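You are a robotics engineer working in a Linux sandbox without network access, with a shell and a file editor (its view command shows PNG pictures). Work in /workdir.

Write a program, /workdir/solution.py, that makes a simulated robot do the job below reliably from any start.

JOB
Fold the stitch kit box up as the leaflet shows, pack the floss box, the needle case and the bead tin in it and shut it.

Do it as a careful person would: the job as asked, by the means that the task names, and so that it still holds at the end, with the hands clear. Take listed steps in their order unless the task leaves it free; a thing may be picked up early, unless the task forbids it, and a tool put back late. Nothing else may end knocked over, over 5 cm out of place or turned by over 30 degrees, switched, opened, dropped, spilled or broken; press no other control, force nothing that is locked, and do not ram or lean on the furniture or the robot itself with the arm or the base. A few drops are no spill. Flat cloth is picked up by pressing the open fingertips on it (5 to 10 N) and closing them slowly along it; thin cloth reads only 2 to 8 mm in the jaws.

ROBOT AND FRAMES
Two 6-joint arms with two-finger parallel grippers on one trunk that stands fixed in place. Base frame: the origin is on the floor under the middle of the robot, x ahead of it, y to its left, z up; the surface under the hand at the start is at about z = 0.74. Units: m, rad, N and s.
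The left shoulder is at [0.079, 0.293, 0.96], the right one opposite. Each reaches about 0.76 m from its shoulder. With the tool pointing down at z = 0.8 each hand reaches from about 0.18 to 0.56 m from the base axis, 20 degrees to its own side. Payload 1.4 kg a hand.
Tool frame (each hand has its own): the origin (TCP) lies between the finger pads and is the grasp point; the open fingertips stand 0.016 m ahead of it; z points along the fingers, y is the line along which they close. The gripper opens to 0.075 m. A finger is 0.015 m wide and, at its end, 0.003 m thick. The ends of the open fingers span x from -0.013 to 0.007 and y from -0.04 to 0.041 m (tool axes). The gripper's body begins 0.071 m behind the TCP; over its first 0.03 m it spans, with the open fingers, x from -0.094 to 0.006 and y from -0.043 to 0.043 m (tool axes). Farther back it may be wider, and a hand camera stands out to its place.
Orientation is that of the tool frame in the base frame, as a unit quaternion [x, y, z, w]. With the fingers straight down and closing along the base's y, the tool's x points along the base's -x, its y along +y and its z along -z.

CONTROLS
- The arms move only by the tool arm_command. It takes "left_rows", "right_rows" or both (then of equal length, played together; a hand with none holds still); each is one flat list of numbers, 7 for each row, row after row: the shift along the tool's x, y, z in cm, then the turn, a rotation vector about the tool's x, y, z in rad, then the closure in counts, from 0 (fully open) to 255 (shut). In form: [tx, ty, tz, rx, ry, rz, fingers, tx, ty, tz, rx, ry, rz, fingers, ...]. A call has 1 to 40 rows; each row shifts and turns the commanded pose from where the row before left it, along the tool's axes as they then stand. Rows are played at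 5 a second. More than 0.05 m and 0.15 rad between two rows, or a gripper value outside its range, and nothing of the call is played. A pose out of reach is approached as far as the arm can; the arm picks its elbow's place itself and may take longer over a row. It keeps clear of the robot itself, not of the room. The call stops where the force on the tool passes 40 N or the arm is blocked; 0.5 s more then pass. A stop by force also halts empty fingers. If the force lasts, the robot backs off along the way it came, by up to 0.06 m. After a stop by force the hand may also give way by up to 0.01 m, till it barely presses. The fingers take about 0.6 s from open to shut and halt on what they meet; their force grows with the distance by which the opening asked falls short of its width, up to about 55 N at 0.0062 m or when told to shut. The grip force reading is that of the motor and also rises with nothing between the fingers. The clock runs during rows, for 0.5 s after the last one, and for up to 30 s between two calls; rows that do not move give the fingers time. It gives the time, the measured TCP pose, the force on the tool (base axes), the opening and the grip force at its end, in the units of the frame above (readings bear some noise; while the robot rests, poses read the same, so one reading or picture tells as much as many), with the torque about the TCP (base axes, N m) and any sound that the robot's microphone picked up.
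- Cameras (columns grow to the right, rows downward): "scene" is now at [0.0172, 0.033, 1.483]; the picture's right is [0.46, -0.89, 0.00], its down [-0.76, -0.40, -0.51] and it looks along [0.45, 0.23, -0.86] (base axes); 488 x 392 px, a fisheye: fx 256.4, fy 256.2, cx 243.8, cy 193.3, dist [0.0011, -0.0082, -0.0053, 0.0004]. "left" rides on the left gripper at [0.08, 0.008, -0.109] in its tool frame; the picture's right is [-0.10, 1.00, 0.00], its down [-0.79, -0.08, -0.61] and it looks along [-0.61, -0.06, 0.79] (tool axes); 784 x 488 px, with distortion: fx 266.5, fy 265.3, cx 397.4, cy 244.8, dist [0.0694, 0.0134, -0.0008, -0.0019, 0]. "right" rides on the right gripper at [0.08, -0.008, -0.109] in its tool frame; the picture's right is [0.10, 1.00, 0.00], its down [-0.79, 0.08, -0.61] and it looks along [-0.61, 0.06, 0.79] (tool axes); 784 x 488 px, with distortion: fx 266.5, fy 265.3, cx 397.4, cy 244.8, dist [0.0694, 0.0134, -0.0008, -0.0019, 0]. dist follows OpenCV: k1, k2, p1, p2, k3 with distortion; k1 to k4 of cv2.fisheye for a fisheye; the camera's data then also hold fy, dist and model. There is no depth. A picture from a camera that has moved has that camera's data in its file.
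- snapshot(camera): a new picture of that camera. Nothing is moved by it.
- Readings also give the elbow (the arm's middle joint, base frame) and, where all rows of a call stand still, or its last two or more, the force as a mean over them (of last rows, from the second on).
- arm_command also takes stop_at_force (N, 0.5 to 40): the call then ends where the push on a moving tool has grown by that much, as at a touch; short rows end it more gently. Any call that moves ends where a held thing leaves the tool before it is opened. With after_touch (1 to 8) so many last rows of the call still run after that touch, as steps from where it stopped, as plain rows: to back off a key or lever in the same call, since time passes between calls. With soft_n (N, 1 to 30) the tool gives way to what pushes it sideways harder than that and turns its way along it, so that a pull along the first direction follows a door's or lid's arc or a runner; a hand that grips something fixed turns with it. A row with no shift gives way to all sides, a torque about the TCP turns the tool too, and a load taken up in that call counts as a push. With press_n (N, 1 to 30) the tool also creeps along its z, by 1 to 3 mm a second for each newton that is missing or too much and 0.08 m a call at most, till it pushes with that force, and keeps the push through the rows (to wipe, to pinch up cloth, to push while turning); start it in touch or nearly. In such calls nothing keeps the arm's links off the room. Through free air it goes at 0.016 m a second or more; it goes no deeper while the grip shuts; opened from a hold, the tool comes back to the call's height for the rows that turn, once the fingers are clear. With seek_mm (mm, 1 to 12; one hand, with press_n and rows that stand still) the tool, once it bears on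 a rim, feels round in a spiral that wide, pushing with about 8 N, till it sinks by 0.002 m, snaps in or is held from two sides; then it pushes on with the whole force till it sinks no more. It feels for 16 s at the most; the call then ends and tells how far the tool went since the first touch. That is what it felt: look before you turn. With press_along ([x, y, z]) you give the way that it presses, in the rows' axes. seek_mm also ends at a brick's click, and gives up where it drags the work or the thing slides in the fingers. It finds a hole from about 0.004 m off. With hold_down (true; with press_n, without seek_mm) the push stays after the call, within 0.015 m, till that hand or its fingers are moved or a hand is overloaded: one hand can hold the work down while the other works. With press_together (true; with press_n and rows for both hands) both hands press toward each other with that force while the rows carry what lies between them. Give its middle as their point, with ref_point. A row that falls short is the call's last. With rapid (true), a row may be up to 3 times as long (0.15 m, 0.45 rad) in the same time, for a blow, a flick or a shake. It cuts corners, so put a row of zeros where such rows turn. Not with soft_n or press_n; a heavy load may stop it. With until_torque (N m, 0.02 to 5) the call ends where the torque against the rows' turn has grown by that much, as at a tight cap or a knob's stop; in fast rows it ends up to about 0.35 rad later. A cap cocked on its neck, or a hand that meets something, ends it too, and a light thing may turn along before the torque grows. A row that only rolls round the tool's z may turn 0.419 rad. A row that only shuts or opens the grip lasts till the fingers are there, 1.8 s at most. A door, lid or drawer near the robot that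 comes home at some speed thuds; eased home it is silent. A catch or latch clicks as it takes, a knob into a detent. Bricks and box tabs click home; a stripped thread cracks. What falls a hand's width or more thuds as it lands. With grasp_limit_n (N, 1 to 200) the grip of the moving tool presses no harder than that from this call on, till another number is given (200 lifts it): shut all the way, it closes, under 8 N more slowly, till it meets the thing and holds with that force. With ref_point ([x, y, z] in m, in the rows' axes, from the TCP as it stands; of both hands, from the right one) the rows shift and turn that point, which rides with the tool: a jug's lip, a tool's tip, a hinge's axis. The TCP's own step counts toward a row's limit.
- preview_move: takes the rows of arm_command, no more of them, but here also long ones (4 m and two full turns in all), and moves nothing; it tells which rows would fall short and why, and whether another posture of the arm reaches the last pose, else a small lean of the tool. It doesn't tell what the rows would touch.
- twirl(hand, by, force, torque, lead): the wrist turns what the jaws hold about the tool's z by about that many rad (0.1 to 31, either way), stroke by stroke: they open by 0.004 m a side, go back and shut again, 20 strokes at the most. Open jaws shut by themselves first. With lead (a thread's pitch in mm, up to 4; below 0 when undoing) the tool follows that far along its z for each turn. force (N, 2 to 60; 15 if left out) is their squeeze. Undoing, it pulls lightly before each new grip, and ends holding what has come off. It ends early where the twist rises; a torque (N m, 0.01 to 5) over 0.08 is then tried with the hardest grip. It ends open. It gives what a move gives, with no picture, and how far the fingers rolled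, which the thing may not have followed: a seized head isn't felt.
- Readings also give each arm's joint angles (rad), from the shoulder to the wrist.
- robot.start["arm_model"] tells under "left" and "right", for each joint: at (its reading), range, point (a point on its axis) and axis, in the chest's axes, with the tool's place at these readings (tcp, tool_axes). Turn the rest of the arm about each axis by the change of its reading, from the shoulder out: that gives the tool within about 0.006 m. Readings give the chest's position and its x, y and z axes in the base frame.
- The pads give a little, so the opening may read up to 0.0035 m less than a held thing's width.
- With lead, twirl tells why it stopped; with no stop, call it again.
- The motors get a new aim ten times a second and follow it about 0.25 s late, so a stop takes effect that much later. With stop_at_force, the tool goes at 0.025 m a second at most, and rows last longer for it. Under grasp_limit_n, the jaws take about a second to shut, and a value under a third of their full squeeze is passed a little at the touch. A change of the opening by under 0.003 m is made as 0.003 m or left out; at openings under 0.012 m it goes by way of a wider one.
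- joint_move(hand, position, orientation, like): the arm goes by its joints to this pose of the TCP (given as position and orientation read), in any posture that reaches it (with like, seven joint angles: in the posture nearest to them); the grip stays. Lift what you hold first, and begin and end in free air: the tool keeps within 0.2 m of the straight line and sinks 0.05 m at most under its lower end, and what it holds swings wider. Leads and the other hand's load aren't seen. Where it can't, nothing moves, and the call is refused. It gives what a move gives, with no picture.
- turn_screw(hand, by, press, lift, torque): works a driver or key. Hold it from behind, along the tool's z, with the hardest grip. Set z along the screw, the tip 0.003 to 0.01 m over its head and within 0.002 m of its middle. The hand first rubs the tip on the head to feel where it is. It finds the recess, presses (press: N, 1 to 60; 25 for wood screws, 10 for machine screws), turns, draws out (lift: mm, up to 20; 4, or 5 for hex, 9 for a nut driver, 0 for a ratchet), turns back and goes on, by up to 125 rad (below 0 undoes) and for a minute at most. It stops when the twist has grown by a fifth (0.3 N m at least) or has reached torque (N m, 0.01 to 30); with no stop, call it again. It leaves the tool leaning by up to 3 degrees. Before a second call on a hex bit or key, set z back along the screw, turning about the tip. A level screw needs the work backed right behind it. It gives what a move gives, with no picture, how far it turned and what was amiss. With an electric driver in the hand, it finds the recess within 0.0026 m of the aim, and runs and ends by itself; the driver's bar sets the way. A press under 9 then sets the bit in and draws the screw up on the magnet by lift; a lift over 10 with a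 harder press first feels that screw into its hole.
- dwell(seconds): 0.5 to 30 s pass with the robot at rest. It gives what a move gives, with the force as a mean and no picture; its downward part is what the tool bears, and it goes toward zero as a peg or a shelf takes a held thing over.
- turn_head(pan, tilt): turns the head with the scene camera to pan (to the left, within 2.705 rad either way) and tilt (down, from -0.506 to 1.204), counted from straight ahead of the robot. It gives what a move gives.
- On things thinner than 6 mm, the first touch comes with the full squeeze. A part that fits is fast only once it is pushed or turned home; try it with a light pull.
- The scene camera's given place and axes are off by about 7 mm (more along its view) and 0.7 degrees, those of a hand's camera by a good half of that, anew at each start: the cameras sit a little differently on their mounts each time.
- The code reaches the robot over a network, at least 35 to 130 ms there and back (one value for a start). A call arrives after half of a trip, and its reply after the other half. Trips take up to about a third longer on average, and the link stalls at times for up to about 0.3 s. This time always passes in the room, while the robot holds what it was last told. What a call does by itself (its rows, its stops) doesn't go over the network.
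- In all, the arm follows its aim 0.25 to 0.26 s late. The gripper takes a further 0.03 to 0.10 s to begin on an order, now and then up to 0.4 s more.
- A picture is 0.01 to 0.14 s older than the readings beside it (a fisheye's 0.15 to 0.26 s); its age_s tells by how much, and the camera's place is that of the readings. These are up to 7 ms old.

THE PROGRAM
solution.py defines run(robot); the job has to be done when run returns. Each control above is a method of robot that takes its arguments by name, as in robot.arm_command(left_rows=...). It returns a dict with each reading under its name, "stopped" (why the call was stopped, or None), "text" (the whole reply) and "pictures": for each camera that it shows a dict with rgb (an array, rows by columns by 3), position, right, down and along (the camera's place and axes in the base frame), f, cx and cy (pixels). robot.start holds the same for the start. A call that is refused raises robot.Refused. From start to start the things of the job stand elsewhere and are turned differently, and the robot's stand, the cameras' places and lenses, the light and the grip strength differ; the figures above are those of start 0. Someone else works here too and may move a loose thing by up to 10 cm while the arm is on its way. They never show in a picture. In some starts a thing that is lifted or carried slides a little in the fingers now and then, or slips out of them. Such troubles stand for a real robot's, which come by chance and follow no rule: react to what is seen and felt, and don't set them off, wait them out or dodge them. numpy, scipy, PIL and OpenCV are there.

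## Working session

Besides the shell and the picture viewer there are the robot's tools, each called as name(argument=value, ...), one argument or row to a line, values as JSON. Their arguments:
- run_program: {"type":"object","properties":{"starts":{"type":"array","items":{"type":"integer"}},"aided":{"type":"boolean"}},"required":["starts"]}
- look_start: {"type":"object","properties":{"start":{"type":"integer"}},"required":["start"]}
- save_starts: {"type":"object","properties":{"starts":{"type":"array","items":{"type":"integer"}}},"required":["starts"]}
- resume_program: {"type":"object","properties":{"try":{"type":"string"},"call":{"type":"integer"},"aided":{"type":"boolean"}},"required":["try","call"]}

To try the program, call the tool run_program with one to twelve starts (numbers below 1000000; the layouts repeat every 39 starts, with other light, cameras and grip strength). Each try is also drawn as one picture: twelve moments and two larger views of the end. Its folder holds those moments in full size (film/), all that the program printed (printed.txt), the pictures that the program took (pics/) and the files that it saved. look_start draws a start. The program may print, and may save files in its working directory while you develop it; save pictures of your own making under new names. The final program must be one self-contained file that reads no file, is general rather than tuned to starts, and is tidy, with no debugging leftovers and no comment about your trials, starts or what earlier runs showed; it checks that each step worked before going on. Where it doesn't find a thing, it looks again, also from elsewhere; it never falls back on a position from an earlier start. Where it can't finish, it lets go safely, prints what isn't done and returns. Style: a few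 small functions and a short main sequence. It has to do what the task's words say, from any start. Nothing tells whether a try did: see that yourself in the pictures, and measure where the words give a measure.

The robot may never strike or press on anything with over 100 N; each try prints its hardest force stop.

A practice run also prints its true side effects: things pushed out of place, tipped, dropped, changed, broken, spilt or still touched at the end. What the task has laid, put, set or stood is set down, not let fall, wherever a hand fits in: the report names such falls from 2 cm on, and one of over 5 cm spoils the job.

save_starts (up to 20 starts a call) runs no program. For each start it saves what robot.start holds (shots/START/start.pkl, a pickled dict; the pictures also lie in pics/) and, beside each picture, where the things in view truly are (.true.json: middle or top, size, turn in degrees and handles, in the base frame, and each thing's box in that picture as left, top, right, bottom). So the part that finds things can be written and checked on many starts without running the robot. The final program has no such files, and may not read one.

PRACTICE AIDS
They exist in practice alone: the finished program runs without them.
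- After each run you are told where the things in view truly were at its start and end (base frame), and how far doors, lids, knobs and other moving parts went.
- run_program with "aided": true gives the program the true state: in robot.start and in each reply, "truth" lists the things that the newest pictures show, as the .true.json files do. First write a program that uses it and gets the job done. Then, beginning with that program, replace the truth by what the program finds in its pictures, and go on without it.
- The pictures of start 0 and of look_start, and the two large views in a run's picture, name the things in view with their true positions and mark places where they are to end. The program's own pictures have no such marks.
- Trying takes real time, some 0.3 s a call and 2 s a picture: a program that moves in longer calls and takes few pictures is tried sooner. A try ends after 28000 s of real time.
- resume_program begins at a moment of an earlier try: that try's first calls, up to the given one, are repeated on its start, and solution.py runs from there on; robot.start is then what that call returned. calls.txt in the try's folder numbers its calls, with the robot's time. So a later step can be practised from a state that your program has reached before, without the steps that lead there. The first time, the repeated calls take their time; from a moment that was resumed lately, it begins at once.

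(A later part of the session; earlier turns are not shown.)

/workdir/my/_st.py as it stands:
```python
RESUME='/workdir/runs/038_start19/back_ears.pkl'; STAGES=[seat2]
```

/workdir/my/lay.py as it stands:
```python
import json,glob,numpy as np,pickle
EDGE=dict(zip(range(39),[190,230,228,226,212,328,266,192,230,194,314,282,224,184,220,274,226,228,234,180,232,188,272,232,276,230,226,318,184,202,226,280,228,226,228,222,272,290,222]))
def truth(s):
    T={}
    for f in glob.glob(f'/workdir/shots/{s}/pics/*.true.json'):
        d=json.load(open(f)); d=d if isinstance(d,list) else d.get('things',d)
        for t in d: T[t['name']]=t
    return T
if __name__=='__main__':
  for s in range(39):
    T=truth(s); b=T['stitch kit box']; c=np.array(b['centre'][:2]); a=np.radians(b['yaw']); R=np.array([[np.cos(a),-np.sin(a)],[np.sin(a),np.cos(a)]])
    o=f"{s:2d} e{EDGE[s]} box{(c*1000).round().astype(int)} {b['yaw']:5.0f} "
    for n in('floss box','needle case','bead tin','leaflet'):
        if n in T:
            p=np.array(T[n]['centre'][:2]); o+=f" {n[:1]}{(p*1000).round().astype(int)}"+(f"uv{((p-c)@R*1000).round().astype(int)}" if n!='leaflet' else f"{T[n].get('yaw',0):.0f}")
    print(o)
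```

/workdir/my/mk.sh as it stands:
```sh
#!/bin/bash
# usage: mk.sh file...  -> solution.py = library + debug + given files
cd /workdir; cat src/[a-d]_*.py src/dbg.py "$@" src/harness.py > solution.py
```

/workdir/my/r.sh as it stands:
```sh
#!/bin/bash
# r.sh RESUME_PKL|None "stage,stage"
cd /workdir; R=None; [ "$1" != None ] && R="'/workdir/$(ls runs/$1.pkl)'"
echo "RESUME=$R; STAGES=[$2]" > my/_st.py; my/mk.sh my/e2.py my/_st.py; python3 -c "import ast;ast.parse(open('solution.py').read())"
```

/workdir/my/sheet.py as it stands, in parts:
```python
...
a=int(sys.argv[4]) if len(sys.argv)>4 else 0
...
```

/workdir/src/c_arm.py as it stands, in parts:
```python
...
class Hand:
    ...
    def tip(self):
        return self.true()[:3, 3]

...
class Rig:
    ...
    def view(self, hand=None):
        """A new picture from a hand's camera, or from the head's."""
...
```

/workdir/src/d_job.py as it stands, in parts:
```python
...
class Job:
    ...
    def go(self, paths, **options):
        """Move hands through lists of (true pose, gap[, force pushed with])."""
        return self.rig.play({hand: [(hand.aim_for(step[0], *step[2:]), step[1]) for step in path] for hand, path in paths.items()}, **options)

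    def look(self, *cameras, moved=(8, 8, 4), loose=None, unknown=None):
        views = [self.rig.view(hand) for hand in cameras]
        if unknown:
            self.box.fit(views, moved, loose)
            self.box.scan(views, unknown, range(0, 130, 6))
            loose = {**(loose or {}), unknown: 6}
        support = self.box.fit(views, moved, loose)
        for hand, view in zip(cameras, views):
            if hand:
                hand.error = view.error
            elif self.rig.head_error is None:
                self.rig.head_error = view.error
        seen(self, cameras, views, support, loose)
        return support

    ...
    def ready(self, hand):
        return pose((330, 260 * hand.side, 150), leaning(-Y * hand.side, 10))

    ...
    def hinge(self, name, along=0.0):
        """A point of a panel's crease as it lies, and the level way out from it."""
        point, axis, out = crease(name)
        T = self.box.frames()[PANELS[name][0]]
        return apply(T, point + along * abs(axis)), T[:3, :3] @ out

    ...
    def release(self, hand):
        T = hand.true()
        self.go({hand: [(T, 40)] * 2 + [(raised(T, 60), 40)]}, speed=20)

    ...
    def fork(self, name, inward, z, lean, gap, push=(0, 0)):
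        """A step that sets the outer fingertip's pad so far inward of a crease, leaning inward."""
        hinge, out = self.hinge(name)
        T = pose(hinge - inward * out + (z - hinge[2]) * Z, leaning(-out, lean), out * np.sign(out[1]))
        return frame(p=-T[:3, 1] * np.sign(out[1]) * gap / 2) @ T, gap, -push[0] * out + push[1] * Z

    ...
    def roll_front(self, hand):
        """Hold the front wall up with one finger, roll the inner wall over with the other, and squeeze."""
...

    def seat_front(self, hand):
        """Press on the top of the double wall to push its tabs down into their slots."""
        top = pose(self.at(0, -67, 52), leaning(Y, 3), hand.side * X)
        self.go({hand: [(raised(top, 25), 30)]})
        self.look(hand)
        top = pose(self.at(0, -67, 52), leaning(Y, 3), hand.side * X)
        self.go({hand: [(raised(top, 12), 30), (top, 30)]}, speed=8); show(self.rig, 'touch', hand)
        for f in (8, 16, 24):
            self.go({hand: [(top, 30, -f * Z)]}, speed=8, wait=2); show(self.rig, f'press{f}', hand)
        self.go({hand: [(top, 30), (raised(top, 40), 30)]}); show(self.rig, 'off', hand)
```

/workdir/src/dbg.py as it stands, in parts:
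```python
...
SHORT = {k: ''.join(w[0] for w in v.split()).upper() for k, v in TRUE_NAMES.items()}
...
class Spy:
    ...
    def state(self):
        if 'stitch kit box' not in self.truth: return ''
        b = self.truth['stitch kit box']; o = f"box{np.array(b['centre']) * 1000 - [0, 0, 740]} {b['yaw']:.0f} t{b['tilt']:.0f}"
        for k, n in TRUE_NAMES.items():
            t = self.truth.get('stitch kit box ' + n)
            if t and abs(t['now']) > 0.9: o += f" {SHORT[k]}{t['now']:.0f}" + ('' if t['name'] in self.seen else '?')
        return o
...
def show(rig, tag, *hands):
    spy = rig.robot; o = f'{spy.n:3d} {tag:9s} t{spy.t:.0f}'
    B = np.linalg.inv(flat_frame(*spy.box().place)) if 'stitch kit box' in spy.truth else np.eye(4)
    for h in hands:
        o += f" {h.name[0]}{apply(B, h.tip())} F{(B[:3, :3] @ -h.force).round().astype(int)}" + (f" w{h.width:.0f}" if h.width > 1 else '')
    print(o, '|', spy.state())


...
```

View /workdir/start0/pics/000_scene.png

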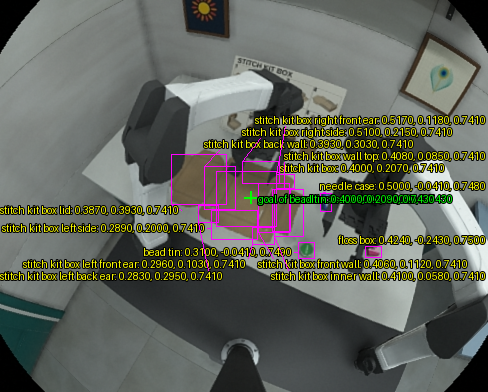

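```bash
cd /workdir; ls my; ls runs; ls runs/003*/pics runs/004*/pics | head -60
```

```text
_st.py
a.png
b.png
cam.py
e1.py
e2.py
fits.py
geo.py
kin.py
lay.py
lib0.py
lib1.py
load.py
mk.sh
r.sh
rect.npy
scenes.png
sheet.py
t1.py
t2.py
t3.py
t4.py
t5.py
t6.py
t7.py
t8.py
t9.py
tab.py
003_start0
004_start0
005_start0
006_start4
007_start4
008_start4
009_start27
010_start27
011_start27
012_start2
013_start2
014_start2
015_start2
016_start2
017_start27
018_start27
019_start27
020_start27
021_start27
022_start2
023_start2
024_start2
025_start4
026_start19
026_start4
026_start9
027_start19
027_start4
028_start19
029_start19
030_start19
031_start19
032_start19
033_start19
034_start19
035_start19
036_start19
037_start19
038_start19
039_start19
runs/003_start0/pics:
000_left.json
000_left.png
000_right.json
000_right.png
000_scene.json
000_scene.png
002_left.json
002_left.png
004_left.json
004_left.png
007_left.json
007_left.png
009_left.json
009_left.png
011_left.json
011_left.png
012_scene.json
012_scene.png

runs/004_start0/pics:
000_left.json
000_left.png
000_right.json
000_right.png
000_scene.json
000_scene.png
003_left.json
003_left.png
006_left.json
006_left.png
008_left.json
008_left.png
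010_left.json
010_left.png
012_left.json
012_left.png
015_left.json
015_left.png
017_left.json
017_left.png
019_left.json
019_left.png
021_left.json
021_left.png
024_left.json
024_left.png
026_left.json
026_left.png
028_left.json
028_left.png
```

```bash
cd /workdir; cat my/sheet.py; python3 - <<'E'
import cv2,glob,numpy as np
fs=sorted(glob.glob('runs/003_start0/pics/*_left.png'))
ims=[cv2.resize(cv2.imread(f),None,fx=.6,fy=.6) for f in fs]
while len(ims)%3: ims.append(ims[0]*0)
cv2.imwrite('my/a.png',np.vstack([np.hstack(ims[i:i+3]) for i in range(0,len(ims),3)]))
print(fs)
E
```

```text
import sys,glob,cv2,numpy as np
# usage: sheet.py run [pattern] [cols] [first] [count]
d=glob.glob(f'runs/{int(sys.argv[1]):03d}_*')[0] if sys.argv[1].isdigit() else sys.argv[1]
pat=sys.argv[2] if len(sys.argv)>2 else '*'
cols=int(sys.argv[3]) if len(sys.argv)>3 else 3
fs=[f for f in sorted(glob.glob(f'{d}/pics/*{pat}*.png'.replace('***','*'))) if '/000_' not in f]
a=int(sys.argv[4]) if len(sys.argv)>4 else 0
fs=fs[a:][:int(sys.argv[5]) if len(sys.argv)>5 else 12]
W,H=(784,488) if cols<3 else (600,374) if cols==3 else (450,280)
ims=[]
for f in fs:
    im=cv2.imread(f)
    if 'scene' in f:
        im=im[76:316,52:436]
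    else: im=cv2.rotate(im,cv2.ROTATE_180)
    im=cv2.resize(im,(W,H),interpolation=cv2.INTER_CUBIC if 'scene' in f else cv2.INTER_AREA)
    g=min(2.0,200/np.percentile(im,95)); im=cv2.convertScaleAbs(im,alpha=g)
    cv2.putText(im,f.split('/')[-1][:-4],(5,18),0,0.6,(0,255,255),2);ims.append(im)
while len(ims)%cols: ims.append(np.zeros_like(ims[0]))
cv2.imwrite('my/a.png',np.vstack([np.hstack(ims[i:i+cols]) for i in range(0,len(ims),cols)]))
['runs/003_start0/pics/000_left.png', 'runs/003_start0/pics/002_left.png', 'runs/003_start0/pics/004_left.png', 'runs/003_start0/pics/007_left.png', 'runs/003_start0/pics/009_left.png', 'runs/003_start0/pics/011_left.png']
```

View /workdir/my/a.png

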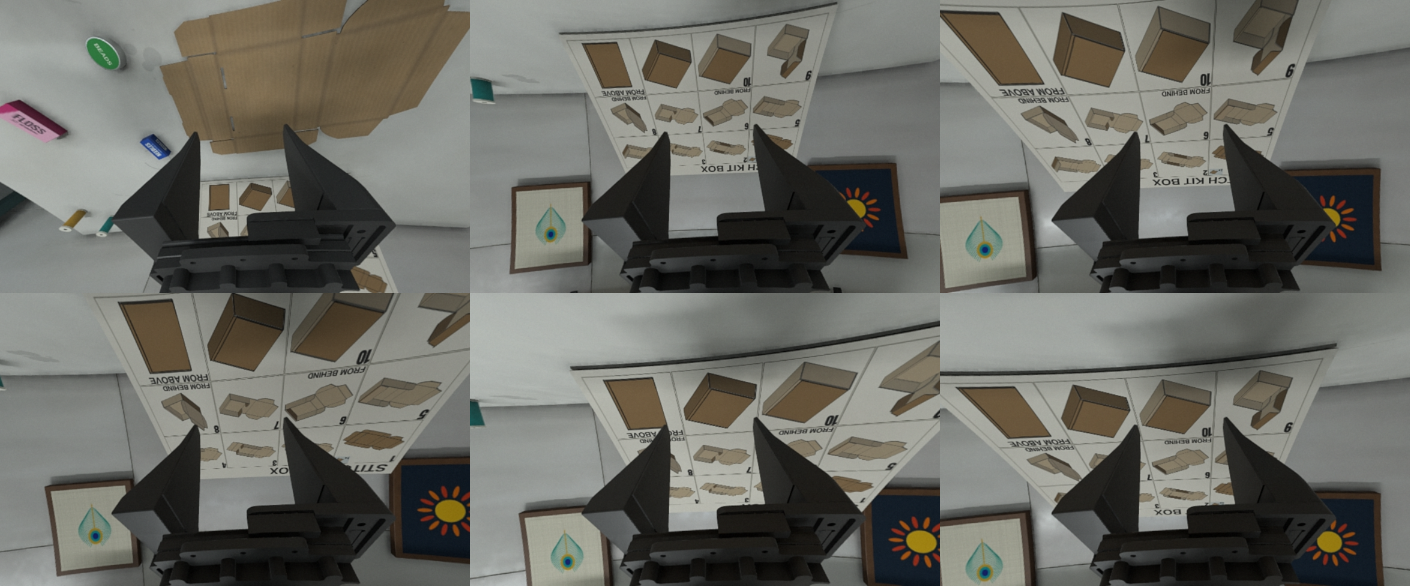

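```bash
cd /workdir; cat my/load.py; python3 - <<'E'
import cv2,glob,numpy as np
fs=sorted(glob.glob('runs/004_start0/pics/*_left.png'))[1:]
ims=[cv2.rotate(cv2.resize(cv2.imread(f),None,fx=.45,fy=.45),cv2.ROTATE_180) for f in fs]
while len(ims)%4: ims.append(ims[0]*0)
cv2.imwrite('my/a.png',np.vstack([np.hstack(ims[i:i+4]) for i in range(0,len(ims),4)]))
print(fs)
E
```

```text
import json,glob,pickle,sys,time
for _f in ('a_geom','b_vis','dbg'): exec(open(f'/workdir/src/{_f}.py').read())
sys.path.insert(0,'/workdir/my')
import lay
def pic(f):
    c=json.load(open(f.replace('.png','.json'))); c['rgb']=cv2.imread(f)[:,:,::-1].copy(); return c
def grid(ims,cols=2,w=784):
    ims=[cv2.resize(i,(w,int(w*488/784)),interpolation=cv2.INTER_AREA) for i in ims]
    while len(ims)%cols: ims.append(ims[0]*0)
    cv2.imwrite('/workdir/my/a.png',np.vstack([np.hstack(ims[i:i+cols]) for i in range(0,len(ims),cols)]))
['runs/004_start0/pics/003_left.png', 'runs/004_start0/pics/006_left.png', 'runs/004_start0/pics/008_left.png', 'runs/004_start0/pics/010_left.png', 'runs/004_start0/pics/012_left.png', 'runs/004_start0/pics/015_left.png', 'runs/004_start0/pics/017_left.png', 'runs/004_start0/pics/019_left.png', 'runs/004_start0/pics/021_left.png', 'runs/004_start0/pics/024_left.png', 'runs/004_start0/pics/026_left.png', 'runs/004_start0/pics/028_left.png']
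```

View /workdir/my/a.png

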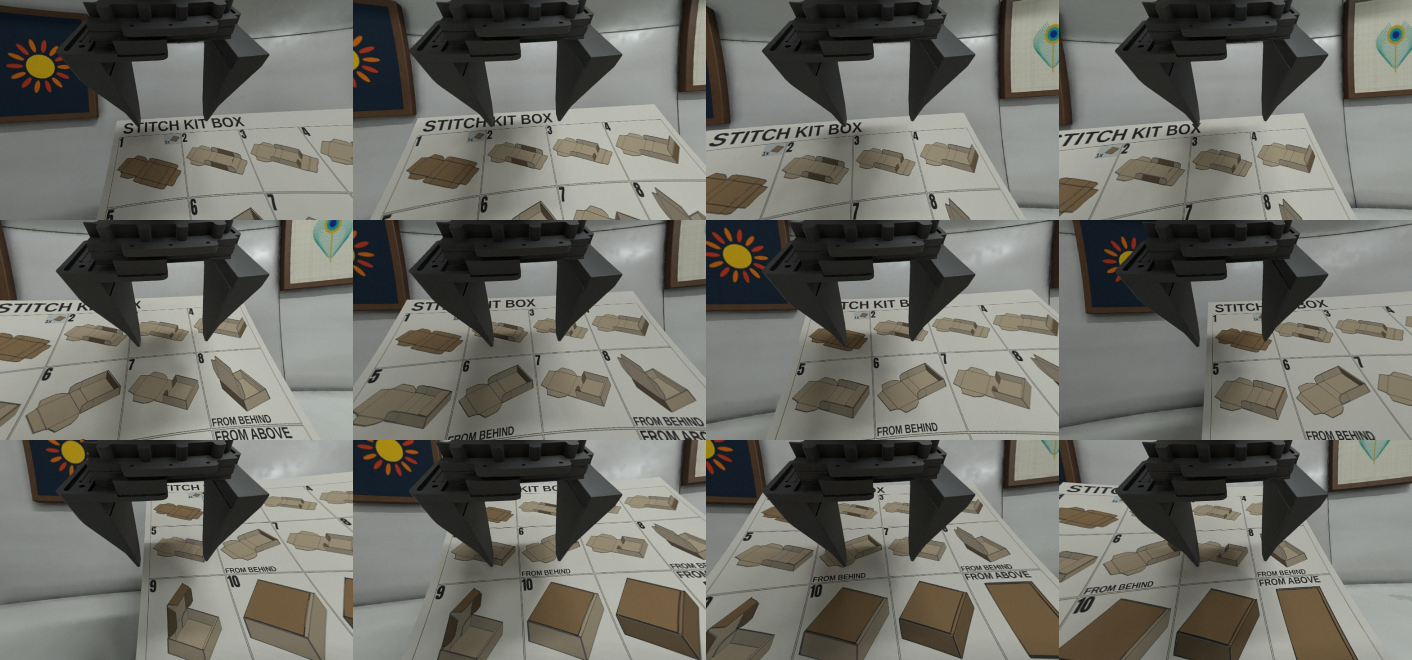

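```bash
cd /workdir; python3 - <<'E'
s=open('src/dbg.py').read()
s=s.replace("""o += f" {SHORT[k]}{t['now']:.0f}" +""","""o += f" {SHORT[k]}{t['now']:.{int(k in ('front', 'top', 'inner'))}f}" +""")
open('src/dbg.py','w').write(s)
E
cat >> my/e2.py <<'E'
def seat3(j):
    j.seat_front(j.right)
E
my/r.sh 039_start19/seat2 seat3; grep -n "" runs/036_start19/log.txt | tail -25
```

```text
1:===== front
2:101 start     t183 r[   5.3 -129.1   39.6] F[-2  1  1] w58 | box[388.  62.   1.] -1 t0 FW48 WT30 IW2 LS87 LFE84 LBE-34 RS87 RFE84 RBE-40
3:102 up        t185 r[  0.  -77.7  45.6] F[ 5  4 -3] w58 | box[388.  62.   1.] -1 t0 FW88 WT34 IW2 LS86 LFE89 LBE-34 RS86 RFE89 RBE-40
4:103 at        t186 r[ -0.4 -69.6  41.2] F[ 2  6 -1] w55 | box[388.  62.   1.] -1 t0 FW91 WT54 IW7 LS86 LFE93 LBE-34 RS87 RFE92 RBE-40
5:104 l35       t188 r[ -0.3 -61.9  41.1] F[ 2  4 -3] w49 | box[388.  62.   1.] -1 t0 FW91 WT72 IW11 LS87 LFE95 LBE-34 RS87 RFE94 RBE-40
6:105 l20       t189 r[  0.6 -57.2  33.6] F[ 2  3 -4] w42 | box[388.  62.   1.] -1 t0 FW91 WT93 IW13 LS90 LFE94 LBE-34 RS90 RFE94 RBE-40
7:106 l5        t190 r[  1.  -60.   24.7] F[ 4  4 -6] w35 | box[388.  62.   1.] -1 t0 FW91 WT98 IW35 LS91 LFE93 LBE-34 RS90 RFE93 RBE-40
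8:107 l0        t192 r[  1.1 -61.6   5.4] F[ 6  6 -9] w32 | box[388.  62.   1.] -1 t0 FW90 WT98 IW52 LS91 LFE92 LBE-34 RS91 RFE92 RBE-40
9:109 gap26     t195 r[  0.7 -63.6   6.6] F[1 2 1] w27 | box[388.  62.   1.] -1 t0 FW90 WT97 IW60 LS91 LFE90 LBE-34 RS91 RFE90 RBE-40
10:   >>110 stopped in row 4 (right hand): the held thing left the tool; the commanded pose is now the measured one
11:110 gap20     t197 r[ -1.1 -68.3   7.2] F[1 1 0] w20 | box[388.  61.   2.] 0 t0 FW89 WT71 IW95 LS91 LFE90 LBE-34 RS91 RFE90 RBE-40
12:111 gap14     t199 r[ -0.  -69.7   7.4] F[-3 -1  0] w15 | box[388.  62.   1.] 0 t0 FW90 WT70 IW106 LS91 LFE90 LBE-34 RS91 RFE90 RBE-40
13:112 gap0      t200 r[  1.  -72.4   7.6] F[-3 -3  0] w8 | box[388.  62.   2.] -1 t0 FW90 WT67 IW113 LS91 LFE90 LBE-34 RS90 RFE90 RBE-39
14:114 relax     t201 r[  0.7 -69.6   8.7] F[2 3 0] w14 | box[388.  59.   2.] -1 t0 FW89 WT71 IW104 LS91 LFE90 LBE-34 RS90 RFE90 RBE-39
15:115 again     t203 r[  1.  -72.5   8.4] F[-1  0  0] w8 | box[388.  60.   2.] -1 t0 FW90 WT70 IW110 LS91 LFE90 LBE-34 RS90 RFE90 RBE-39
16:116 rel       t204 r[  1.2 -73.7  63.2] F[1 1 2] w40 | box[388.  59.   1.] -1 t0 FW90 WT70 IW108 LS91 LFE90 LBE-34 RS90 RFE90 RBE-39
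17:120 look n477 place[387.6  57.6  -0.5] h[-0.2  1.2 -6.2  0.1 -0.   0.1] l[-0.1 -2.5  2.  -2.2 -2.5 -0.8] r[-1.6  1.  -1.1  0.  -1.2 -4.1] | box[388.  59.   1.] -1 t0 FW90 WT70 IW108 LS91 LFE90 LBE-34 RS90 RFE90? RBE-39
18:##### front call 120 t206 None box[388.  59.   1.] -1 t0 FW90 WT70 IW108 LS91 LFE90 LBE-34 RS90 RFE90? RBE-39
```

resume_program(
  try="039_start19",
  call=159,
  aided=true,
)

```text
start 19: the program ran to its end; ended at 290 s after 7 calls; force stops 1, the hardest at 40 N; side effects: none; picture: runs/040_start19/film.png
truly, at the start (base frame, m): stitch kit box middle [0.433, 0.048, 0.741], turned -1.0 degrees; floss box middle [0.342, -0.232, 0.75], turned 161.0 degrees; stitch kit box inside top [0.433, 0.05, 0.743], turned -1.0 degrees; needle case middle [0.529, -0.203, 0.748], turned -123.0 degrees; bead tin middle [0.316, -0.334, 0.749], turned -19.0 degrees; stitch kit box left side middle [0.322, 0.049, 0.741], turned to 0.0 degrees (shut 90.0, open 0.0); stitch kit box left front ear middle [0.321, -0.049, 0.741], turned to -0.0 degrees (shut 90.0, open 0.0); stitch kit box left back ear middle [0.323, 0.144, 0.741], turned to 0.0 degrees (shut 90.0, open 0.0); stitch kit box front wall middle [0.432, -0.048, 0.741], turned to -0.0 degrees (shut 90.0, open 0.0); stitch kit box wall top middle [0.432, -0.075, 0.741], turned to -0.0 degrees (shut 90.0, open 0.0); stitch kit box back wall middle [0.434, 0.144, 0.741], turned to -0.0 degrees (shut 90.0, open 0.0); stitch kit box inner wall middle [0.432, -0.102, 0.741], turned to 0.0 degrees (shut 90.0, open 0.0); stitch kit box left lid wing middle [0.334, 0.238, 0.741], turned to 0.0 degrees (shut 90.0, open 0.0); stitch kit box lid middle [0.435, 0.234, 0.741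], turned to 0.0 degrees (shut 90.0, open 0.0); stitch kit box right side middle [0.544, 0.047, 0.741], turned to 0.0 degrees (shut 90.0, open 0.0); stitch kit box right front ear middle [0.543, -0.051, 0.741], turned to -0.0 degrees (shut 90.0, open 0.0)
truly, at the end (base frame, m): stitch kit box middle [0.389, 0.061, 0.742], turned -1.0 degrees; floss box middle [0.342, -0.232, 0.75], turned 161.0 degrees; stitch kit box inside top [0.389, 0.062, 0.743], turned -1.0 degrees; bead tin middle [0.316, -0.334, 0.749], turned -19.0 degrees; stitch kit box wall top middle [0.388, -0.008, 0.79], turned to 86.3 degrees (shut 90.0, open 0.0); stitch kit box inner wall middle [0.388, -0.004, 0.766], turned to 92.8 degrees (shut 90.0, open 0.0); stitch kit box front wall middle [0.388, -0.011, 0.766], turned to 89.4 degrees (shut 90.0, open 0.0); stitch kit box left side middle [0.303, 0.062, 0.766], turned to 91.3 degrees (shut 90.0, open 0.0); stitch kit box right side middle [0.475, 0.06, 0.766], turned to 89.2 degrees (shut 90.0, open 0.0); stitch kit box right back ear middle [0.449, 0.128, 0.766], turned to 89.7 degrees (shut 90.0, open 0.0); stitch kit box left lid wing middle [0.291, 0.251, 0.742], turned to 0.1 degrees (shut 90.0, open 0.0); stitch kit box left back ear middle [0.33, 0.132, 0.765], turned to 84.9 degrees (shut 90.0, open 0.0); stitch kit box lid middle [0.391, 0.247, 0.742], turned to 0.1 degrees (shut 90.0, open 0.0); stitch kit box lid flap middle [0.392, 0.333, 0.742], turned to -0.4 degrees (shut 90.0, open 0.0); stitch kit box back wall middle [0.39, 0.156, 0.742], turned to -0.0 degrees (shut 90.0, open 0.0); stitch kit box right lid wing middle [0.491, 0.249, 0.742], turned to 0.2 degrees (shut 90.0, open 0.0)
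truly, parts that move: stitch kit box left side turns from 90 (shut) to 0 (open) degrees: 0 at the start, 0 to 91.3 on the way, 91.3 at the end; stitch kit box left front ear turns from 90 (shut) to 0 (open) degrees: -0 at the start, -0 to 89.6 on the way, 89.6 at the end; stitch kit box left back ear turns from 90 (shut) to 0 (open) degrees: 0 at the start, 0 to 85.6 on the way, 84.9 at the end; stitch kit box front wall turns from 90 (shut) to 0 (open) degrees: -0 at the start, -0 to 89.8 on the way, 89.4 at the end; stitch kit box wall top turns from 90 (shut) to 0 (open) degrees: -0 at the start, -0 to 86.3 on the way, 86.3 at the end; stitch kit box back wall turns from 90 (shut) to 0 (open) degrees: -0 at the start, -0 to 0.1 on the way, -0 at the end; stitch kit box inner wall turns from 90 (shut) to 0 (open) degrees: 0 at the start, 0 to 108.7 on the way, 92.8 at the end; stitch kit box left lid wing turns from 90 (shut) to 0 (open) degrees: 0 at the start, 0 to 0.1 on the way, 0.1 at the end
```

```bash
cd /workdir; cat runs/040_start19/log.txt; tail -12 runs/040_start19/calls.txt | cut -c1-200
```

```text
===== seat3
161 look n104 place[389.   58.8   0.1] r[-1.8 -3.5 -2.4  0.2 -1.6 -3.5] | box[389.  61.   1.] -1 t0 FW89.6 WT76.6 IW102.3 LS91 LFE90? LBE85 RS89 RFE90? RBE90
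162 touch     t283 r[  3.7 -69.5  52.6] F[-4 -3  0] w30 | box[389.  61.   1.] -1 t0 FW89.6 WT76.6 IW102.3 LS91 LFE90? LBE85 RS89 RFE90? RBE90
   >>163 heard: click, click
163 press8    t285 r[  2.7 -69.1  50.7] F[  0  -1 -10] w30 | box[389.  61.   1.] -1 t0 FW89.5 WT80.8 IW98.2 LS91 LFE90? LBE85 RS89 RFE90? RBE90
164 press16   t286 r[  2.  -68.7  49.2] F[ -1   0 -18] w30 | box[389.  61.   1.] -1 t0 FW89.8 WT85.7 IW93.4 LS91 LFE90? LBE85 RS89 RFE90? RBE90
165 press24   t288 r[  1.2 -70.2  47.7] F[  0   1 -26] w30 | box[389.  61.   2.] -1 t0 FW89.8 WT85.9 IW93.2 LS91 LFE90? LBE85 RS89 RFE90? RBE90
166 off       t290 r[  1.9 -71.1  84.7] F[2 3 2] w30 | box[389.  61.   2.] -1 t0 FW89.4 WT86.3 IW92.8 LS91 LFE90? LBE85 RS89 RFE90? RBE90
##### seat3 call 166 t290 None box[389.  61.   2.] -1 t0 FW89.4 WT86.3 IW92.8 LS91 LFE90? LBE85 RS89 RFE90? RBE90
155 273.7 s arm_command
156 276.1 s arm_command
157 277.8 s arm_command
158 277.8 s snapshot
159 278.0 s snapshot
160 281.3 s arm_command
161 281.4 s snapshot
162 282.9 s arm_command
163 284.6 s arm_command
164 286.4 s arm_command
165 288.2 s arm_command
166 289.7 s arm_command
```

```bash
cd /workdir; python3 - <<'E'
s=open('src/d_job.py').read()
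a=s.index("        self.rig.view(hand)\n        for gap in (26, 20, 14, 0):")
b=s.index("    def seat_front")
s=s[:a]+'''        for gap in (24, 15, 15):
            self.go({hand: [self.fork('front', max(-1.5, 3.5 - gap / 2), 9, 0, gap)]}, speed=3, wait=3, grasp_limit_n=50); show(self.rig, f'gap{gap}', hand)
        self.go({hand: [self.fork('front', -4, 20, 0, 15)]}, speed=5); show(self.rig, f'up', hand)
        self.go({hand: [self.fork('front', 3.5, 18, 0, 0)]}, speed=30, wait=6, grasp_limit_n=10); show(self.rig, f'grip', hand)
        for f in (10, 14, 18, 22, 26):
            self.go({hand: [self.fork('front', 3.5, 12, 0, 0, (0, -f))]}, speed=2); show(self.rig, f'down{f}', hand)
            if hand.tip()[2] < 7: break
        self.go({hand: [self.fork('front', 3.5, hand.tip()[2], 0, 0)]}, speed=10)
        self.release(hand); show(self.rig, 'rel', hand)

'''+s[b:]
open('src/d_job.py','w').write(s)
E
cat >> my/e2.py <<'E'
def seat3(j):
    j.left.aim=j.left.read; j.go({j.left:[(j.ready(j.left),0)]})
    j.seat_front(j.right)
E
my/r.sh 035_start19/raise_front front,seat3
```

```text
(no output)
```

resume_program(
  try="035_start19",
  call=100,
  aided=true,
)

```text
start 19: the program ran to its end; ended at 230 s after 29 calls; force stops 0; side effects: none; picture: runs/041_start19/film.png
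truly, at the start (base frame, m): stitch kit box middle [0.433, 0.048, 0.741], turned -1.0 degrees; floss box middle [0.342, -0.232, 0.75], turned 161.0 degrees; stitch kit box inside top [0.433, 0.05, 0.743], turned -1.0 degrees; needle case middle [0.529, -0.203, 0.748], turned -123.0 degrees; bead tin middle [0.316, -0.334, 0.749], turned -19.0 degrees; stitch kit box left side middle [0.322, 0.049, 0.741], turned to 0.0 degrees (shut 90.0, open 0.0); stitch kit box left front ear middle [0.321, -0.049, 0.741], turned to -0.0 degrees (shut 90.0, open 0.0); stitch kit box left back ear middle [0.323, 0.144, 0.741], turned to 0.0 degrees (shut 90.0, open 0.0); stitch kit box front wall middle [0.432, -0.048, 0.741], turned to -0.0 degrees (shut 90.0, open 0.0); stitch kit box wall top middle [0.432, -0.075, 0.741], turned to -0.0 degrees (shut 90.0, open 0.0); stitch kit box back wall middle [0.434, 0.144, 0.741], turned to -0.0 degrees (shut 90.0, open 0.0); stitch kit box inner wall middle [0.432, -0.102, 0.741], turned to 0.0 degrees (shut 90.0, open 0.0); stitch kit box left lid wing middle [0.334, 0.238, 0.741], turned to 0.0 degrees (shut 90.0, open 0.0); stitch kit box lid middle [0.435, 0.234, 0.741], turned to 0.0 degrees (shut 90.0, open 0.0); stitch kit box right side middle [0.544, 0.047, 0.741], turned to 0.0 degrees (shut 90.0, open 0.0); stitch kit box right front ear middle [0.543, -0.051, 0.741], turned to -0.0 degrees (shut 90.0, open 0.0)
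truly, at the end (base frame, m): stitch kit box middle [0.388, 0.063, 0.742], turned 0.0 degrees; floss box middle [0.342, -0.232, 0.75], turned 161.0 degrees; stitch kit box inside top [0.388, 0.064, 0.743], turned 0.0 degrees; bead tin middle [0.316, -0.334, 0.749], turned -19.0 degrees; stitch kit box wall top middle [0.388, -0.006, 0.791], turned to 70.5 degrees (shut 90.0, open 0.0); stitch kit box inner wall middle [0.388, -0.001, 0.768], turned to 105.5 degrees (shut 90.0, open 0.0); stitch kit box front wall middle [0.388, -0.009, 0.766], turned to 89.5 degrees (shut 90.0, open 0.0); stitch kit box left front ear middle [0.33, -0.005, 0.765], turned to 89.6 degrees (shut 90.0, open 0.0); stitch kit box left side middle [0.302, 0.063, 0.766], turned to 90.4 degrees (shut 90.0, open 0.0); stitch kit box right side middle [0.474, 0.062, 0.766], turned to 90.4 degrees (shut 90.0, open 0.0); stitch kit box left lid wing middle [0.29, 0.253, 0.742], turned to 0.1 degrees (shut 90.0, open 0.0); stitch kit box lid middle [0.39, 0.249, 0.742], turned to 0.1 degrees (shut 90.0, open 0.0); stitch kit box left back ear middle [0.288, 0.154, 0.766], turned to -33.5 degrees (shut 90.0, open 0.0); stitch kit box lid flap middle [0.391, 0.335, 0.742], turned to -0.5 degrees (shut 90.0, open 0.0); stitch kit box back wall middle [0.389, 0.158, 0.742], turned to -0.0 degrees (shut 90.0, open 0.0); stitch kit box right back ear middle [0.492, 0.151, 0.766], turned to -39.5 degrees (shut 90.0, open 0.0)
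truly, parts that move: stitch kit box left side turns from 90 (shut) to 0 (open) degrees: 0 at the start, 0 to 90.5 on the way, 90.4 at the end; stitch kit box left front ear turns from 90 (shut) to 0 (open) degrees: -0 at the start, -0 to 95.3 on the way, 89.6 at the end; stitch kit box left back ear turns from 90 (shut) to 0 (open) degrees: 0 at the start, -33.6 to 0 on the way, -33.5 at the end; stitch kit box front wall turns from 90 (shut) to 0 (open) degrees: -0 at the start, -0 to 90.7 on the way, 89.5 at the end; stitch kit box wall top turns from 90 (shut) to 0 (open) degrees: -0 at the start, -0 to 98.1 on the way, 70.5 at the end; stitch kit box back wall turns from 90 (shut) to 0 (open) degrees: -0 at the start, -0 to 0.2 on the way, -0 at the end; stitch kit box inner wall turns from 90 (shut) to 0 (open) degrees: 0 at the start, 0 to 106.6 on the way, 105.5 at the end; stitch kit box left lid wing turns from 90 (shut) to 0 (open) degrees: 0 at the start, 0 to 0.1 on the way, 0.1 at the end
```

```bash
cd /workdir; cat runs/041_start19/log.txt
```

```text
===== front
101 start     t183 r[   4.7 -128.    39.4] F[-2  2  0] w58 | box[388.  62.   1.] -1 t0 FW48.5 WT30.4 IW2.4 LS87 LFE84 LBE-34 RS87 RFE84 RBE-40
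102 up        t185 r[  0.6 -77.6  45. ] F[-1  3 -1] w58 | box[388.  62.   1.] -1 t0 FW88.5 WT34.1 IW2.4 LS86 LFE89 LBE-34 RS86 RFE89 RBE-40
103 at        t186 r[  0.  -70.   40.8] F[ 1  5 -1] w55 | box[388.  62.   1.] -1 t0 FW90.7 WT54.2 IW7.1 LS86 LFE93 LBE-34 RS87 RFE92 RBE-40
104 l35       t188 r[ -0.  -60.8  40.9] F[ 1  3 -3] w49 | box[388.  62.   1.] -1 t0 FW90.7 WT72.3 IW10.6 LS87 LFE95 LBE-34 RS88 RFE94 RBE-40
105 l20       t189 r[  0.6 -57.   33.8] F[ 7  6 -6] w42 | box[388.  62.   1.] -1 t0 FW90.6 WT93.1 IW12.3 LS90 LFE94 LBE-34 RS90 RFE93 RBE-40
106 l5        t191 r[  1.9 -59.6  23.3] F[ 1  2 -6] w36 | box[388.  62.   1.] -1 t0 FW90.6 WT98.1 IW36.4 LS90 LFE91 LBE-34 RS90 RFE91 RBE-40
107 l0        t192 r[  1.8 -61.2   5.4] F[ 3  4 -9] w33 | box[388.  62.   1.] -1 t0 FW90.5 WT97.8 IW51.5 LS90 LFE90 LBE-34 RS90 RFE90 RBE-40
108 gap24     t195 r[  1.6 -64.8   6.8] F[3 3 2] w26 | box[388.  62.   1.] -1 t0 FW88.7 WT96.5 IW62.5 LS90 LFE90 LBE-34 RS90 RFE90 RBE-40
   >>109 stopped in row 4 (right hand): the held thing left the tool; the commanded pose is now the measured one
109 gap15     t197 r[  0.7 -70.5   7.2] F[1 0 0] w13 | box[388.  62.   2.] 0 t0 FW89.4 WT70.4 IW104.0 LS90 LFE90 LBE-34 RS90 RFE90 RBE-40
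110 gap15     t198 r[  0.1 -69.5   7.3] F[-3 -1  0] w16 | box[388.  62.   1.] 0 t0 FW89.4 WT70.2 IW104.6 LS90 LFE90 LBE-34 RS90 RFE90 RBE-40
111 up        t200 r[  0.8 -69.6  16.4] F[-2 -2  1] w16 | box[388.  62.   1.] 0 t0 FW89.4 WT70.2 IW104.5 LS90 LFE90 LBE-34 RS90 RFE90 RBE-40
112 grip      t202 r[  1.2 -71.1  16.9] F[-2 -1  0] w12 | box[388.  62.   2.] -1 t0 FW89.6 WT70.0 IW105.9 LS90 LFE90 LBE-34 RS90 RFE90 RBE-40
113 down10    t206 r[  1.2 -71.7  14.6] F[  2   2 -12] w12 | box[388.  62.   1.] -1 t0 FW89.6 WT70.0 IW106.1 LS90 LFE90 LBE-34 RS90 RFE90 RBE-40
114 down14    t208 r[  1.6 -72.    9.4] F[ -1  -2 -13] w12 | box[388.  62.   1.] -1 t0 FW89.6 WT70.1 IW106.3 LS90 LFE90 LBE-34 RS90 RFE90 RBE-40
115 down18    t210 r[  1.3 -72.1   5.2] F[ -1  -2 -18] w12 | box[388.  62.   1.] -1 t0 FW89.6 WT70.0 IW106.5 LS90 LFE90 LBE-34 RS90 RFE90 RBE-40
117 rel       t214 r[  0.6 -73.6  63.5] F[-4 -3  2] w40 | box[388.  62.   1.] -1 t0 FW89.6 WT70.0 IW106.6 LS90 LFE90 LBE-34 RS90 RFE90 RBE-40
121 look n555 place[387.7  59.8  -0.5] h[-0.2  1.2 -6.2  0.1 -0.   0.1] l[-0.1 -4.4  2.  -1.9 -2.3 -0.9] r[-0.6 -0.7 -1.1  0.1 -0.8 -4.1] | box[388.  63.   1.] 0 t0 FW89.6 WT70.1 IW106.3 LS90 LFE90 LBE-34 RS90 RFE90? RBE-40
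##### front call 121 t215 None box[388.  63.   1.] 0 t0 FW89.6 WT70.1 IW106.3 LS90 LFE90 LBE-34 RS90 RFE90? RBE-40
===== seat3
124 look n100 place[388.1  61.4   0.1] r[-0.9 -2.  -1.7 -0.3 -1.1 -3.4] | box[388.  63.   1.] 0 t0 FW89.6 WT70.1 IW106.3 LS90 LFE90 LBE-34 RS90 RFE90? RBE-40?
125 touch     t223 r[  2.  -69.1  57. ] F[-4 -4  0] w31 | box[388.  63.   1.] 0 t0 FW89.6 WT70.1 IW106.3 LS90 LFE90 LBE-34 RS90 RFE90? RBE-40?
126 press8    t224 r[ -0.9 -69.2  52.3] F[ 0  0 -9] w31 | box[388.  63.   1.] 0 t0 FW89.6 WT70.5 IW105.8 LS90 LFE90 LBE-34 RS90 RFE90? RBE-40?
127 press16   t226 r[ -1.6 -69.3  51.3] F[  0   1 -17] w31 | box[388.  63.   1.] 0 t0 FW89.5 WT70.8 IW105.4 LS90 LFE90 LBE-34 RS90 RFE90? RBE-40?
128 press24   t228 r[ -2.2 -70.   50.3] F[  0   0 -26] w31 | box[388.  63.   1.] 0 t0 FW89.5 WT71.1 IW105.0 LS90 LFE90 LBE-34 RS90 RFE90? RBE-40?
129 off       t230 r[  0.3 -69.2  88.6] F[-6 -4  0] w31 | box[388.  63.   2.] 0 t0 FW89.5 WT70.5 IW105.5 LS90 LFE90 LBE-34 RS90 RFE90? RBE-40?
##### seat3 call 129 t230 None box[388.  63.   2.] 0 t0 FW89.5 WT70.5 IW105.5 LS90 LFE90 LBE-34 RS90 RFE90? RBE-40?
```

```bash
cd /workdir; python3 - <<'E'
s=open('src/d_job.py').read()
a=s.index("        self.go({hand: [self.fork('front', -4, 20, 0, 15)]}")
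b=s.index("    def seat_front")
s=s[:a]+'''        self.hook_tabs(hand)

    def hook_tabs(self, hand):
        self.go({hand: [self.fork('front', -4, 22, 0, 15)]}, speed=15); show(self.rig, f'up', hand)
        self.go({hand: [self.fork('front', 3.5, 20, 0, 0)]}, speed=30, wait=6, grasp_limit_n=40); show(self.rig, f'hard', hand)
        self.go({hand: [self.fork('front', 3.5, 20, 0, 0)]}, speed=30, wait=3, grasp_limit_n=12); show(self.rig, f'grip', hand)
        for f in (10, 14, 18, 22, 26, 30):
            self.go({hand: [self.fork('front', 3.5, 12, 0, 0, (0, -f))]}, speed=2); show(self.rig, f'down{f}', hand)
            if hand.tip()[2] < 7: break
        self.go({hand: [self.fork('front', 3.5, hand.tip()[2], 0, 0)]}, speed=10)
        self.release(hand); show(self.rig, 'rel', hand)

'''+s[b:]
open('src/d_job.py','w').write(s)
E
cat >> my/e2.py <<'E'
def hook(j):
    j.go({j.right:[j.fork('front',-15,70,0,36),j.fork('front',-15,22,0,36)]})
    j.hook_tabs(j.right)
E
my/r.sh 041_start19/front hook,seat3
```

```text
(no output)
```

resume_program(
  try="041_start19",
  call=121,
  aided=true,
)

```text
start 19: the program ran to its end; ended at 253 s after 20 calls; force stops 0; side effects: none; picture: runs/042_start19/film.png
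truly, at the start (base frame, m): stitch kit box middle [0.433, 0.048, 0.741], turned -1.0 degrees; floss box middle [0.342, -0.232, 0.75], turned 161.0 degrees; stitch kit box inside top [0.433, 0.05, 0.743], turned -1.0 degrees; needle case middle [0.529, -0.203, 0.748], turned -123.0 degrees; bead tin middle [0.316, -0.334, 0.749], turned -19.0 degrees; stitch kit box left side middle [0.322, 0.049, 0.741], turned to 0.0 degrees (shut 90.0, open 0.0); stitch kit box left front ear middle [0.321, -0.049, 0.741], turned to -0.0 degrees (shut 90.0, open 0.0); stitch kit box left back ear middle [0.323, 0.144, 0.741], turned to 0.0 degrees (shut 90.0, open 0.0); stitch kit box front wall middle [0.432, -0.048, 0.741], turned to -0.0 degrees (shut 90.0, open 0.0); stitch kit box wall top middle [0.432, -0.075, 0.741], turned to -0.0 degrees (shut 90.0, open 0.0); stitch kit box back wall middle [0.434, 0.144, 0.741], turned to -0.0 degrees (shut 90.0, open 0.0); stitch kit box inner wall middle [0.432, -0.102, 0.741], turned to 0.0 degrees (shut 90.0, open 0.0); stitch kit box left lid wing middle [0.334, 0.238, 0.741], turned to 0.0 degrees (shut 90.0, open 0.0); stitch kit box lid middle [0.435, 0.234, 0.741], turned to 0.0 degrees (shut 90.0, open 0.0); stitch kit box right side middle [0.544, 0.047, 0.741], turned to 0.0 degrees (shut 90.0, open 0.0); stitch kit box right front ear middle [0.543, -0.051, 0.741], turned to -0.0 degrees (shut 90.0, open 0.0)
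truly, at the end (base frame, m): stitch kit box middle [0.386, 0.125, 0.742], turned 0.0 degrees; floss box middle [0.342, -0.232, 0.75], turned 161.0 degrees; stitch kit box inside top [0.386, 0.127, 0.743], turned 0.0 degrees; stitch kit box wall top middle [0.386, 0.019, 0.778], turned to 55.5 degrees (shut 90.0, open 0.0); stitch kit box inner wall middle [0.386, 0.042, 0.788], turned to 64.6 degrees (shut 90.0, open 0.0); stitch kit box front wall middle [0.386, 0.036, 0.758], turned to 43.3 degrees (shut 90.0, open 0.0); stitch kit box left front ear middle [0.329, 0.055, 0.765], turned to 87.1 degrees (shut 90.0, open 0.0); stitch kit box right front ear middle [0.444, 0.055, 0.765], turned to 87.1 degrees (shut 90.0, open 0.0); stitch kit box left back ear middle [0.285, 0.216, 0.766], turned to -33.5 degrees (shut 90.0, open 0.0); stitch kit box left lid wing middle [0.286, 0.314, 0.742], turned to 0.1 degrees (shut 90.0, open 0.0); stitch kit box back wall middle [0.387, 0.221, 0.742], turned to -0.3 degrees (shut 90.0, open 0.0); stitch kit box lid middle [0.387, 0.311, 0.741], turned to 0.2 degrees (shut 90.0, open 0.0); stitch kit box left side middle [0.3, 0.125, 0.766], turned to 90.4 degrees (shut 90.0, open 0.0); stitch kit box right side middle [0.473, 0.125, 0.766], turned to 90.4 degrees (shut 90.0, open 0.0); stitch kit box right back ear middle [0.49, 0.214, 0.766], turned to -39.3 degrees (shut 90.0, open 0.0); stitch kit box lid flap middle [0.387, 0.397, 0.742], turned to 0.3 degrees (shut 90.0, open 0.0)
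truly, parts that move: stitch kit box left side turns from 90 (shut) to 0 (open) degrees: 0 at the start, 0 to 90.5 on the way, 90.4 at the end; stitch kit box left front ear turns from 90 (shut) to 0 (open) degrees: -0 at the start, -0 to 95.3 on the way, 87.1 at the end; stitch kit box left back ear turns from 90 (shut) to 0 (open) degrees: 0 at the start, -33.6 to 0 on the way, -33.5 at the end; stitch kit box front wall turns from 90 (shut) to 0 (open) degrees: -0 at the start, -0 to 90.7 on the way, 43.3 at the end; stitch kit box wall top turns from 90 (shut) to 0 (open) degrees: -0 at the start, -0 to 98.1 on the way, 55.5 at the end; stitch kit box back wall turns from 90 (shut) to 0 (open) degrees: -0 at the start, -0.8 to 0.2 on the way, -0.3 at the end; stitch kit box inner wall turns from 90 (shut) to 0 (open) degrees: 0 at the start, 0 to 110 on the way, 64.6 at the end; stitch kit box left lid wing turns from 90 (shut) to 0 (open) degrees: 0 at the start, 0 to 0.1 on the way, 0.1 at the end
```

```bash
cd /workdir; cat runs/042_start19/log.txt
```

```text
===== hook
123 up        t219 r[  0.7 -71.7  24.2] F[-4 -3  1] w16 | box[388.  63.   1.] 0 t0 FW89.6 WT70.1 IW106.3 LS90 LFE90 LBE-34 RS90 RFE90 RBE-40
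124 hard      t221 r[  1.2 -71.5  23.4] F[-3 -1 -1] w9 | box[388.  64.   2.] -1 t0 FW90.0 WT70.0 IW110.0 LS90 LFE90 LBE-34 RS90 RFE90 RBE-40
125 grip      t222 r[  1.1 -71.5  23.4] F[-3 -2  0] w9 | box[388.  64.   2.] -1 t0 FW90.0 WT70.0 IW110.0 LS90 LFE90 LBE-34 RS90 RFE90 RBE-40
126 down10    t227 r[  0.8 -72.6  21.9] F[  2   2 -14] w9 | box[388.  64.   2.] -1 t1 FW90.0 WT70.1 IW110.0 LS90 LFE90 LBE-34 RS90 RFE90 RBE-40
127 down14    t229 r[  1.  -73.   21.5] F[  4   3 -19] w9 | box[388.  64.   2.] -1 t0 FW90.0 WT70.3 IW109.8 LS90 LFE90 LBE-34 RS90 RFE90 RBE-40
128 down18    t231 r[  0.3 -72.5  21.1] F[  6   4 -22] w9 | box[388.  64.   2.] -1 t0 FW90.0 WT70.7 IW109.4 LS90 LFE90 LBE-34 RS90 RFE90 RBE-40
129 down22    t233 r[  0.3 -72.6  20.7] F[  4   2 -27] w9 | box[388.  64.   2.] -1 t1 FW90.0 WT70.9 IW109.2 LS90 LFE90 LBE-34 RS90 RFE90 RBE-40
130 down26    t235 r[ -1.9 -75.   17.2] F[  0  -1 -30] w9 | box[388.  64.   2.] -1 t1 FW89.9 WT71.1 IW109.0 LS90 LFE90 LBE-34 RS90 RFE90 RBE-40
   >>131 stopped in row 7 (right hand): the arm was blocked; the commanded pose is now the measured one
131 down30    t237 r[  0.  -73.   23.2] F[-2 -1 -2] w9 | box[388.  64.   2.] -1 t0 FW89.9 WT71.9 IW108.3 LS90 LFE90 LBE-34 RS90 RFE90 RBE-39
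133 rel       t240 r[ -0.6 -72.8  69.7] F[2 3 2] w40 | box[385.  61.   1.] -1 t0 FW51.7 WT54.8 IW64.2 LS90 LFE88 LBE-34 RS90 RFE88 RBE-39
##### hook call 133 t240 None box[385.  61.   1.] -1 t0 FW51.7 WT54.8 IW64.2 LS90 LFE88 LBE-34 RS90 RFE88 RBE-39
===== seat3
136 look n75 place[386.2  53.   -0.2] r[ 1.   6.3 -2.4  0.5 -0.9 -3.5] | box[385.  61.   1.] -1 t0 FW51.7 WT54.8 IW64.2 LS90 LFE88 LBE-34 RS90 RFE88 RBE-39?
137 touch     t246 r[ -1.8 -77.2  48.9] F[-2 -4 -3] w31 | box[385.  61.   2.] -1 t0 FW51.0 WT56.7 IW65.3 LS90 LFE88 LBE-34 RS90 RFE88 RBE-39?
138 press8    t248 r[ -2.8 -77.2  47.5] F[  1   0 -11] w31 | box[385.  61.   2.] -1 t0 FW50.9 WT56.8 IW65.3 LS90 LFE88 LBE-34 RS90 RFE88 RBE-39?
139 press16   t250 r[ -3.4 -78.6  46.6] F[  0  -1 -19] w31 | box[385.  61.   4.] -1 t2 FW50.6 WT56.9 IW65.3 LS90 LFE88 LBE-34 RS90 RFE88 RBE-39?
140 press24   t252 r[ -23.8 -163.8    0.5] F[  1   2 -12] w31 | box[386. 125.   2.] 0 t0 FW43.3 WT55.5 IW64.6 LS90 LFE87 LBE-34 RS90 RFE87 RBE-39?
141 off       t253 r[  -3.  -142.9   77.8] F[-1 -1  2] w31 | box[386. 125.   2.] 0 t0 FW43.3 WT55.5 IW64.6 LS90 LFE87 LBE-34 RS90 RFE87 RBE-39?
##### seat3 call 141 t253 None box[386. 125.   2.] 0 t0 FW43.3 WT55.5 IW64.6 LS90 LFE87 LBE-34 RS90 RFE87 RBE-39?
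```

```bash
cd /workdir; python3 - <<'E'
s=open('src/d_job.py').read()
a=s.index("        for gap in (24, 15, 15):")
b=s.index("    def seat_front")
s=s[:a]+'''        for gap in (24, 14, 14):
            self.go({hand: [self.fork('front', max(-1.5, 3.5 - gap / 2), 9, 0, gap)]}, speed=3, wait=3, grasp_limit_n=50); show(self.rig, f'gap{gap}', hand)

    def hook_tabs(self, hand, holder, held):
        out = self.hinge('front')[1]
        for z, outward, down in ((9, 4, 0), (24, 4, 0), (24, 10, 0), (24, 16, 0), (20, 16, 8), (16, 16, 14), (12, 13, 16), (10, 9, 14), (10, 4, 6)):
            self.go({hand: [self.fork('front', -20, z, -5, 28, (-outward, -down))], holder: [(held, 0, -22 * Z - 0.5 * outward * out)]}, speed=5); show(self.rig, f'{z} {outward} {down}', hand, holder)
        self.go({hand: [self.fork('front', -12, 12, 0, 34), self.fork('front', -12, 70, 0, 34)], holder: [(held, 0, -18 * Z)]}, speed=15); show(self.rig, 'rel', hand)

'''+s[b:]
open('src/d_job.py','w').write(s)
s=open('my/e2.py').read()
s=s[:s.index("def seat3")]+'''def roll(j): j.roll_front(j.right)
def hook(j): j.hook_tabs(j.right,j.left,j.held)
'''
open('my/e2.py','w').write(s)
E
my/r.sh 035_start19/raise_front roll,hook
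```

```text
(no output)
```

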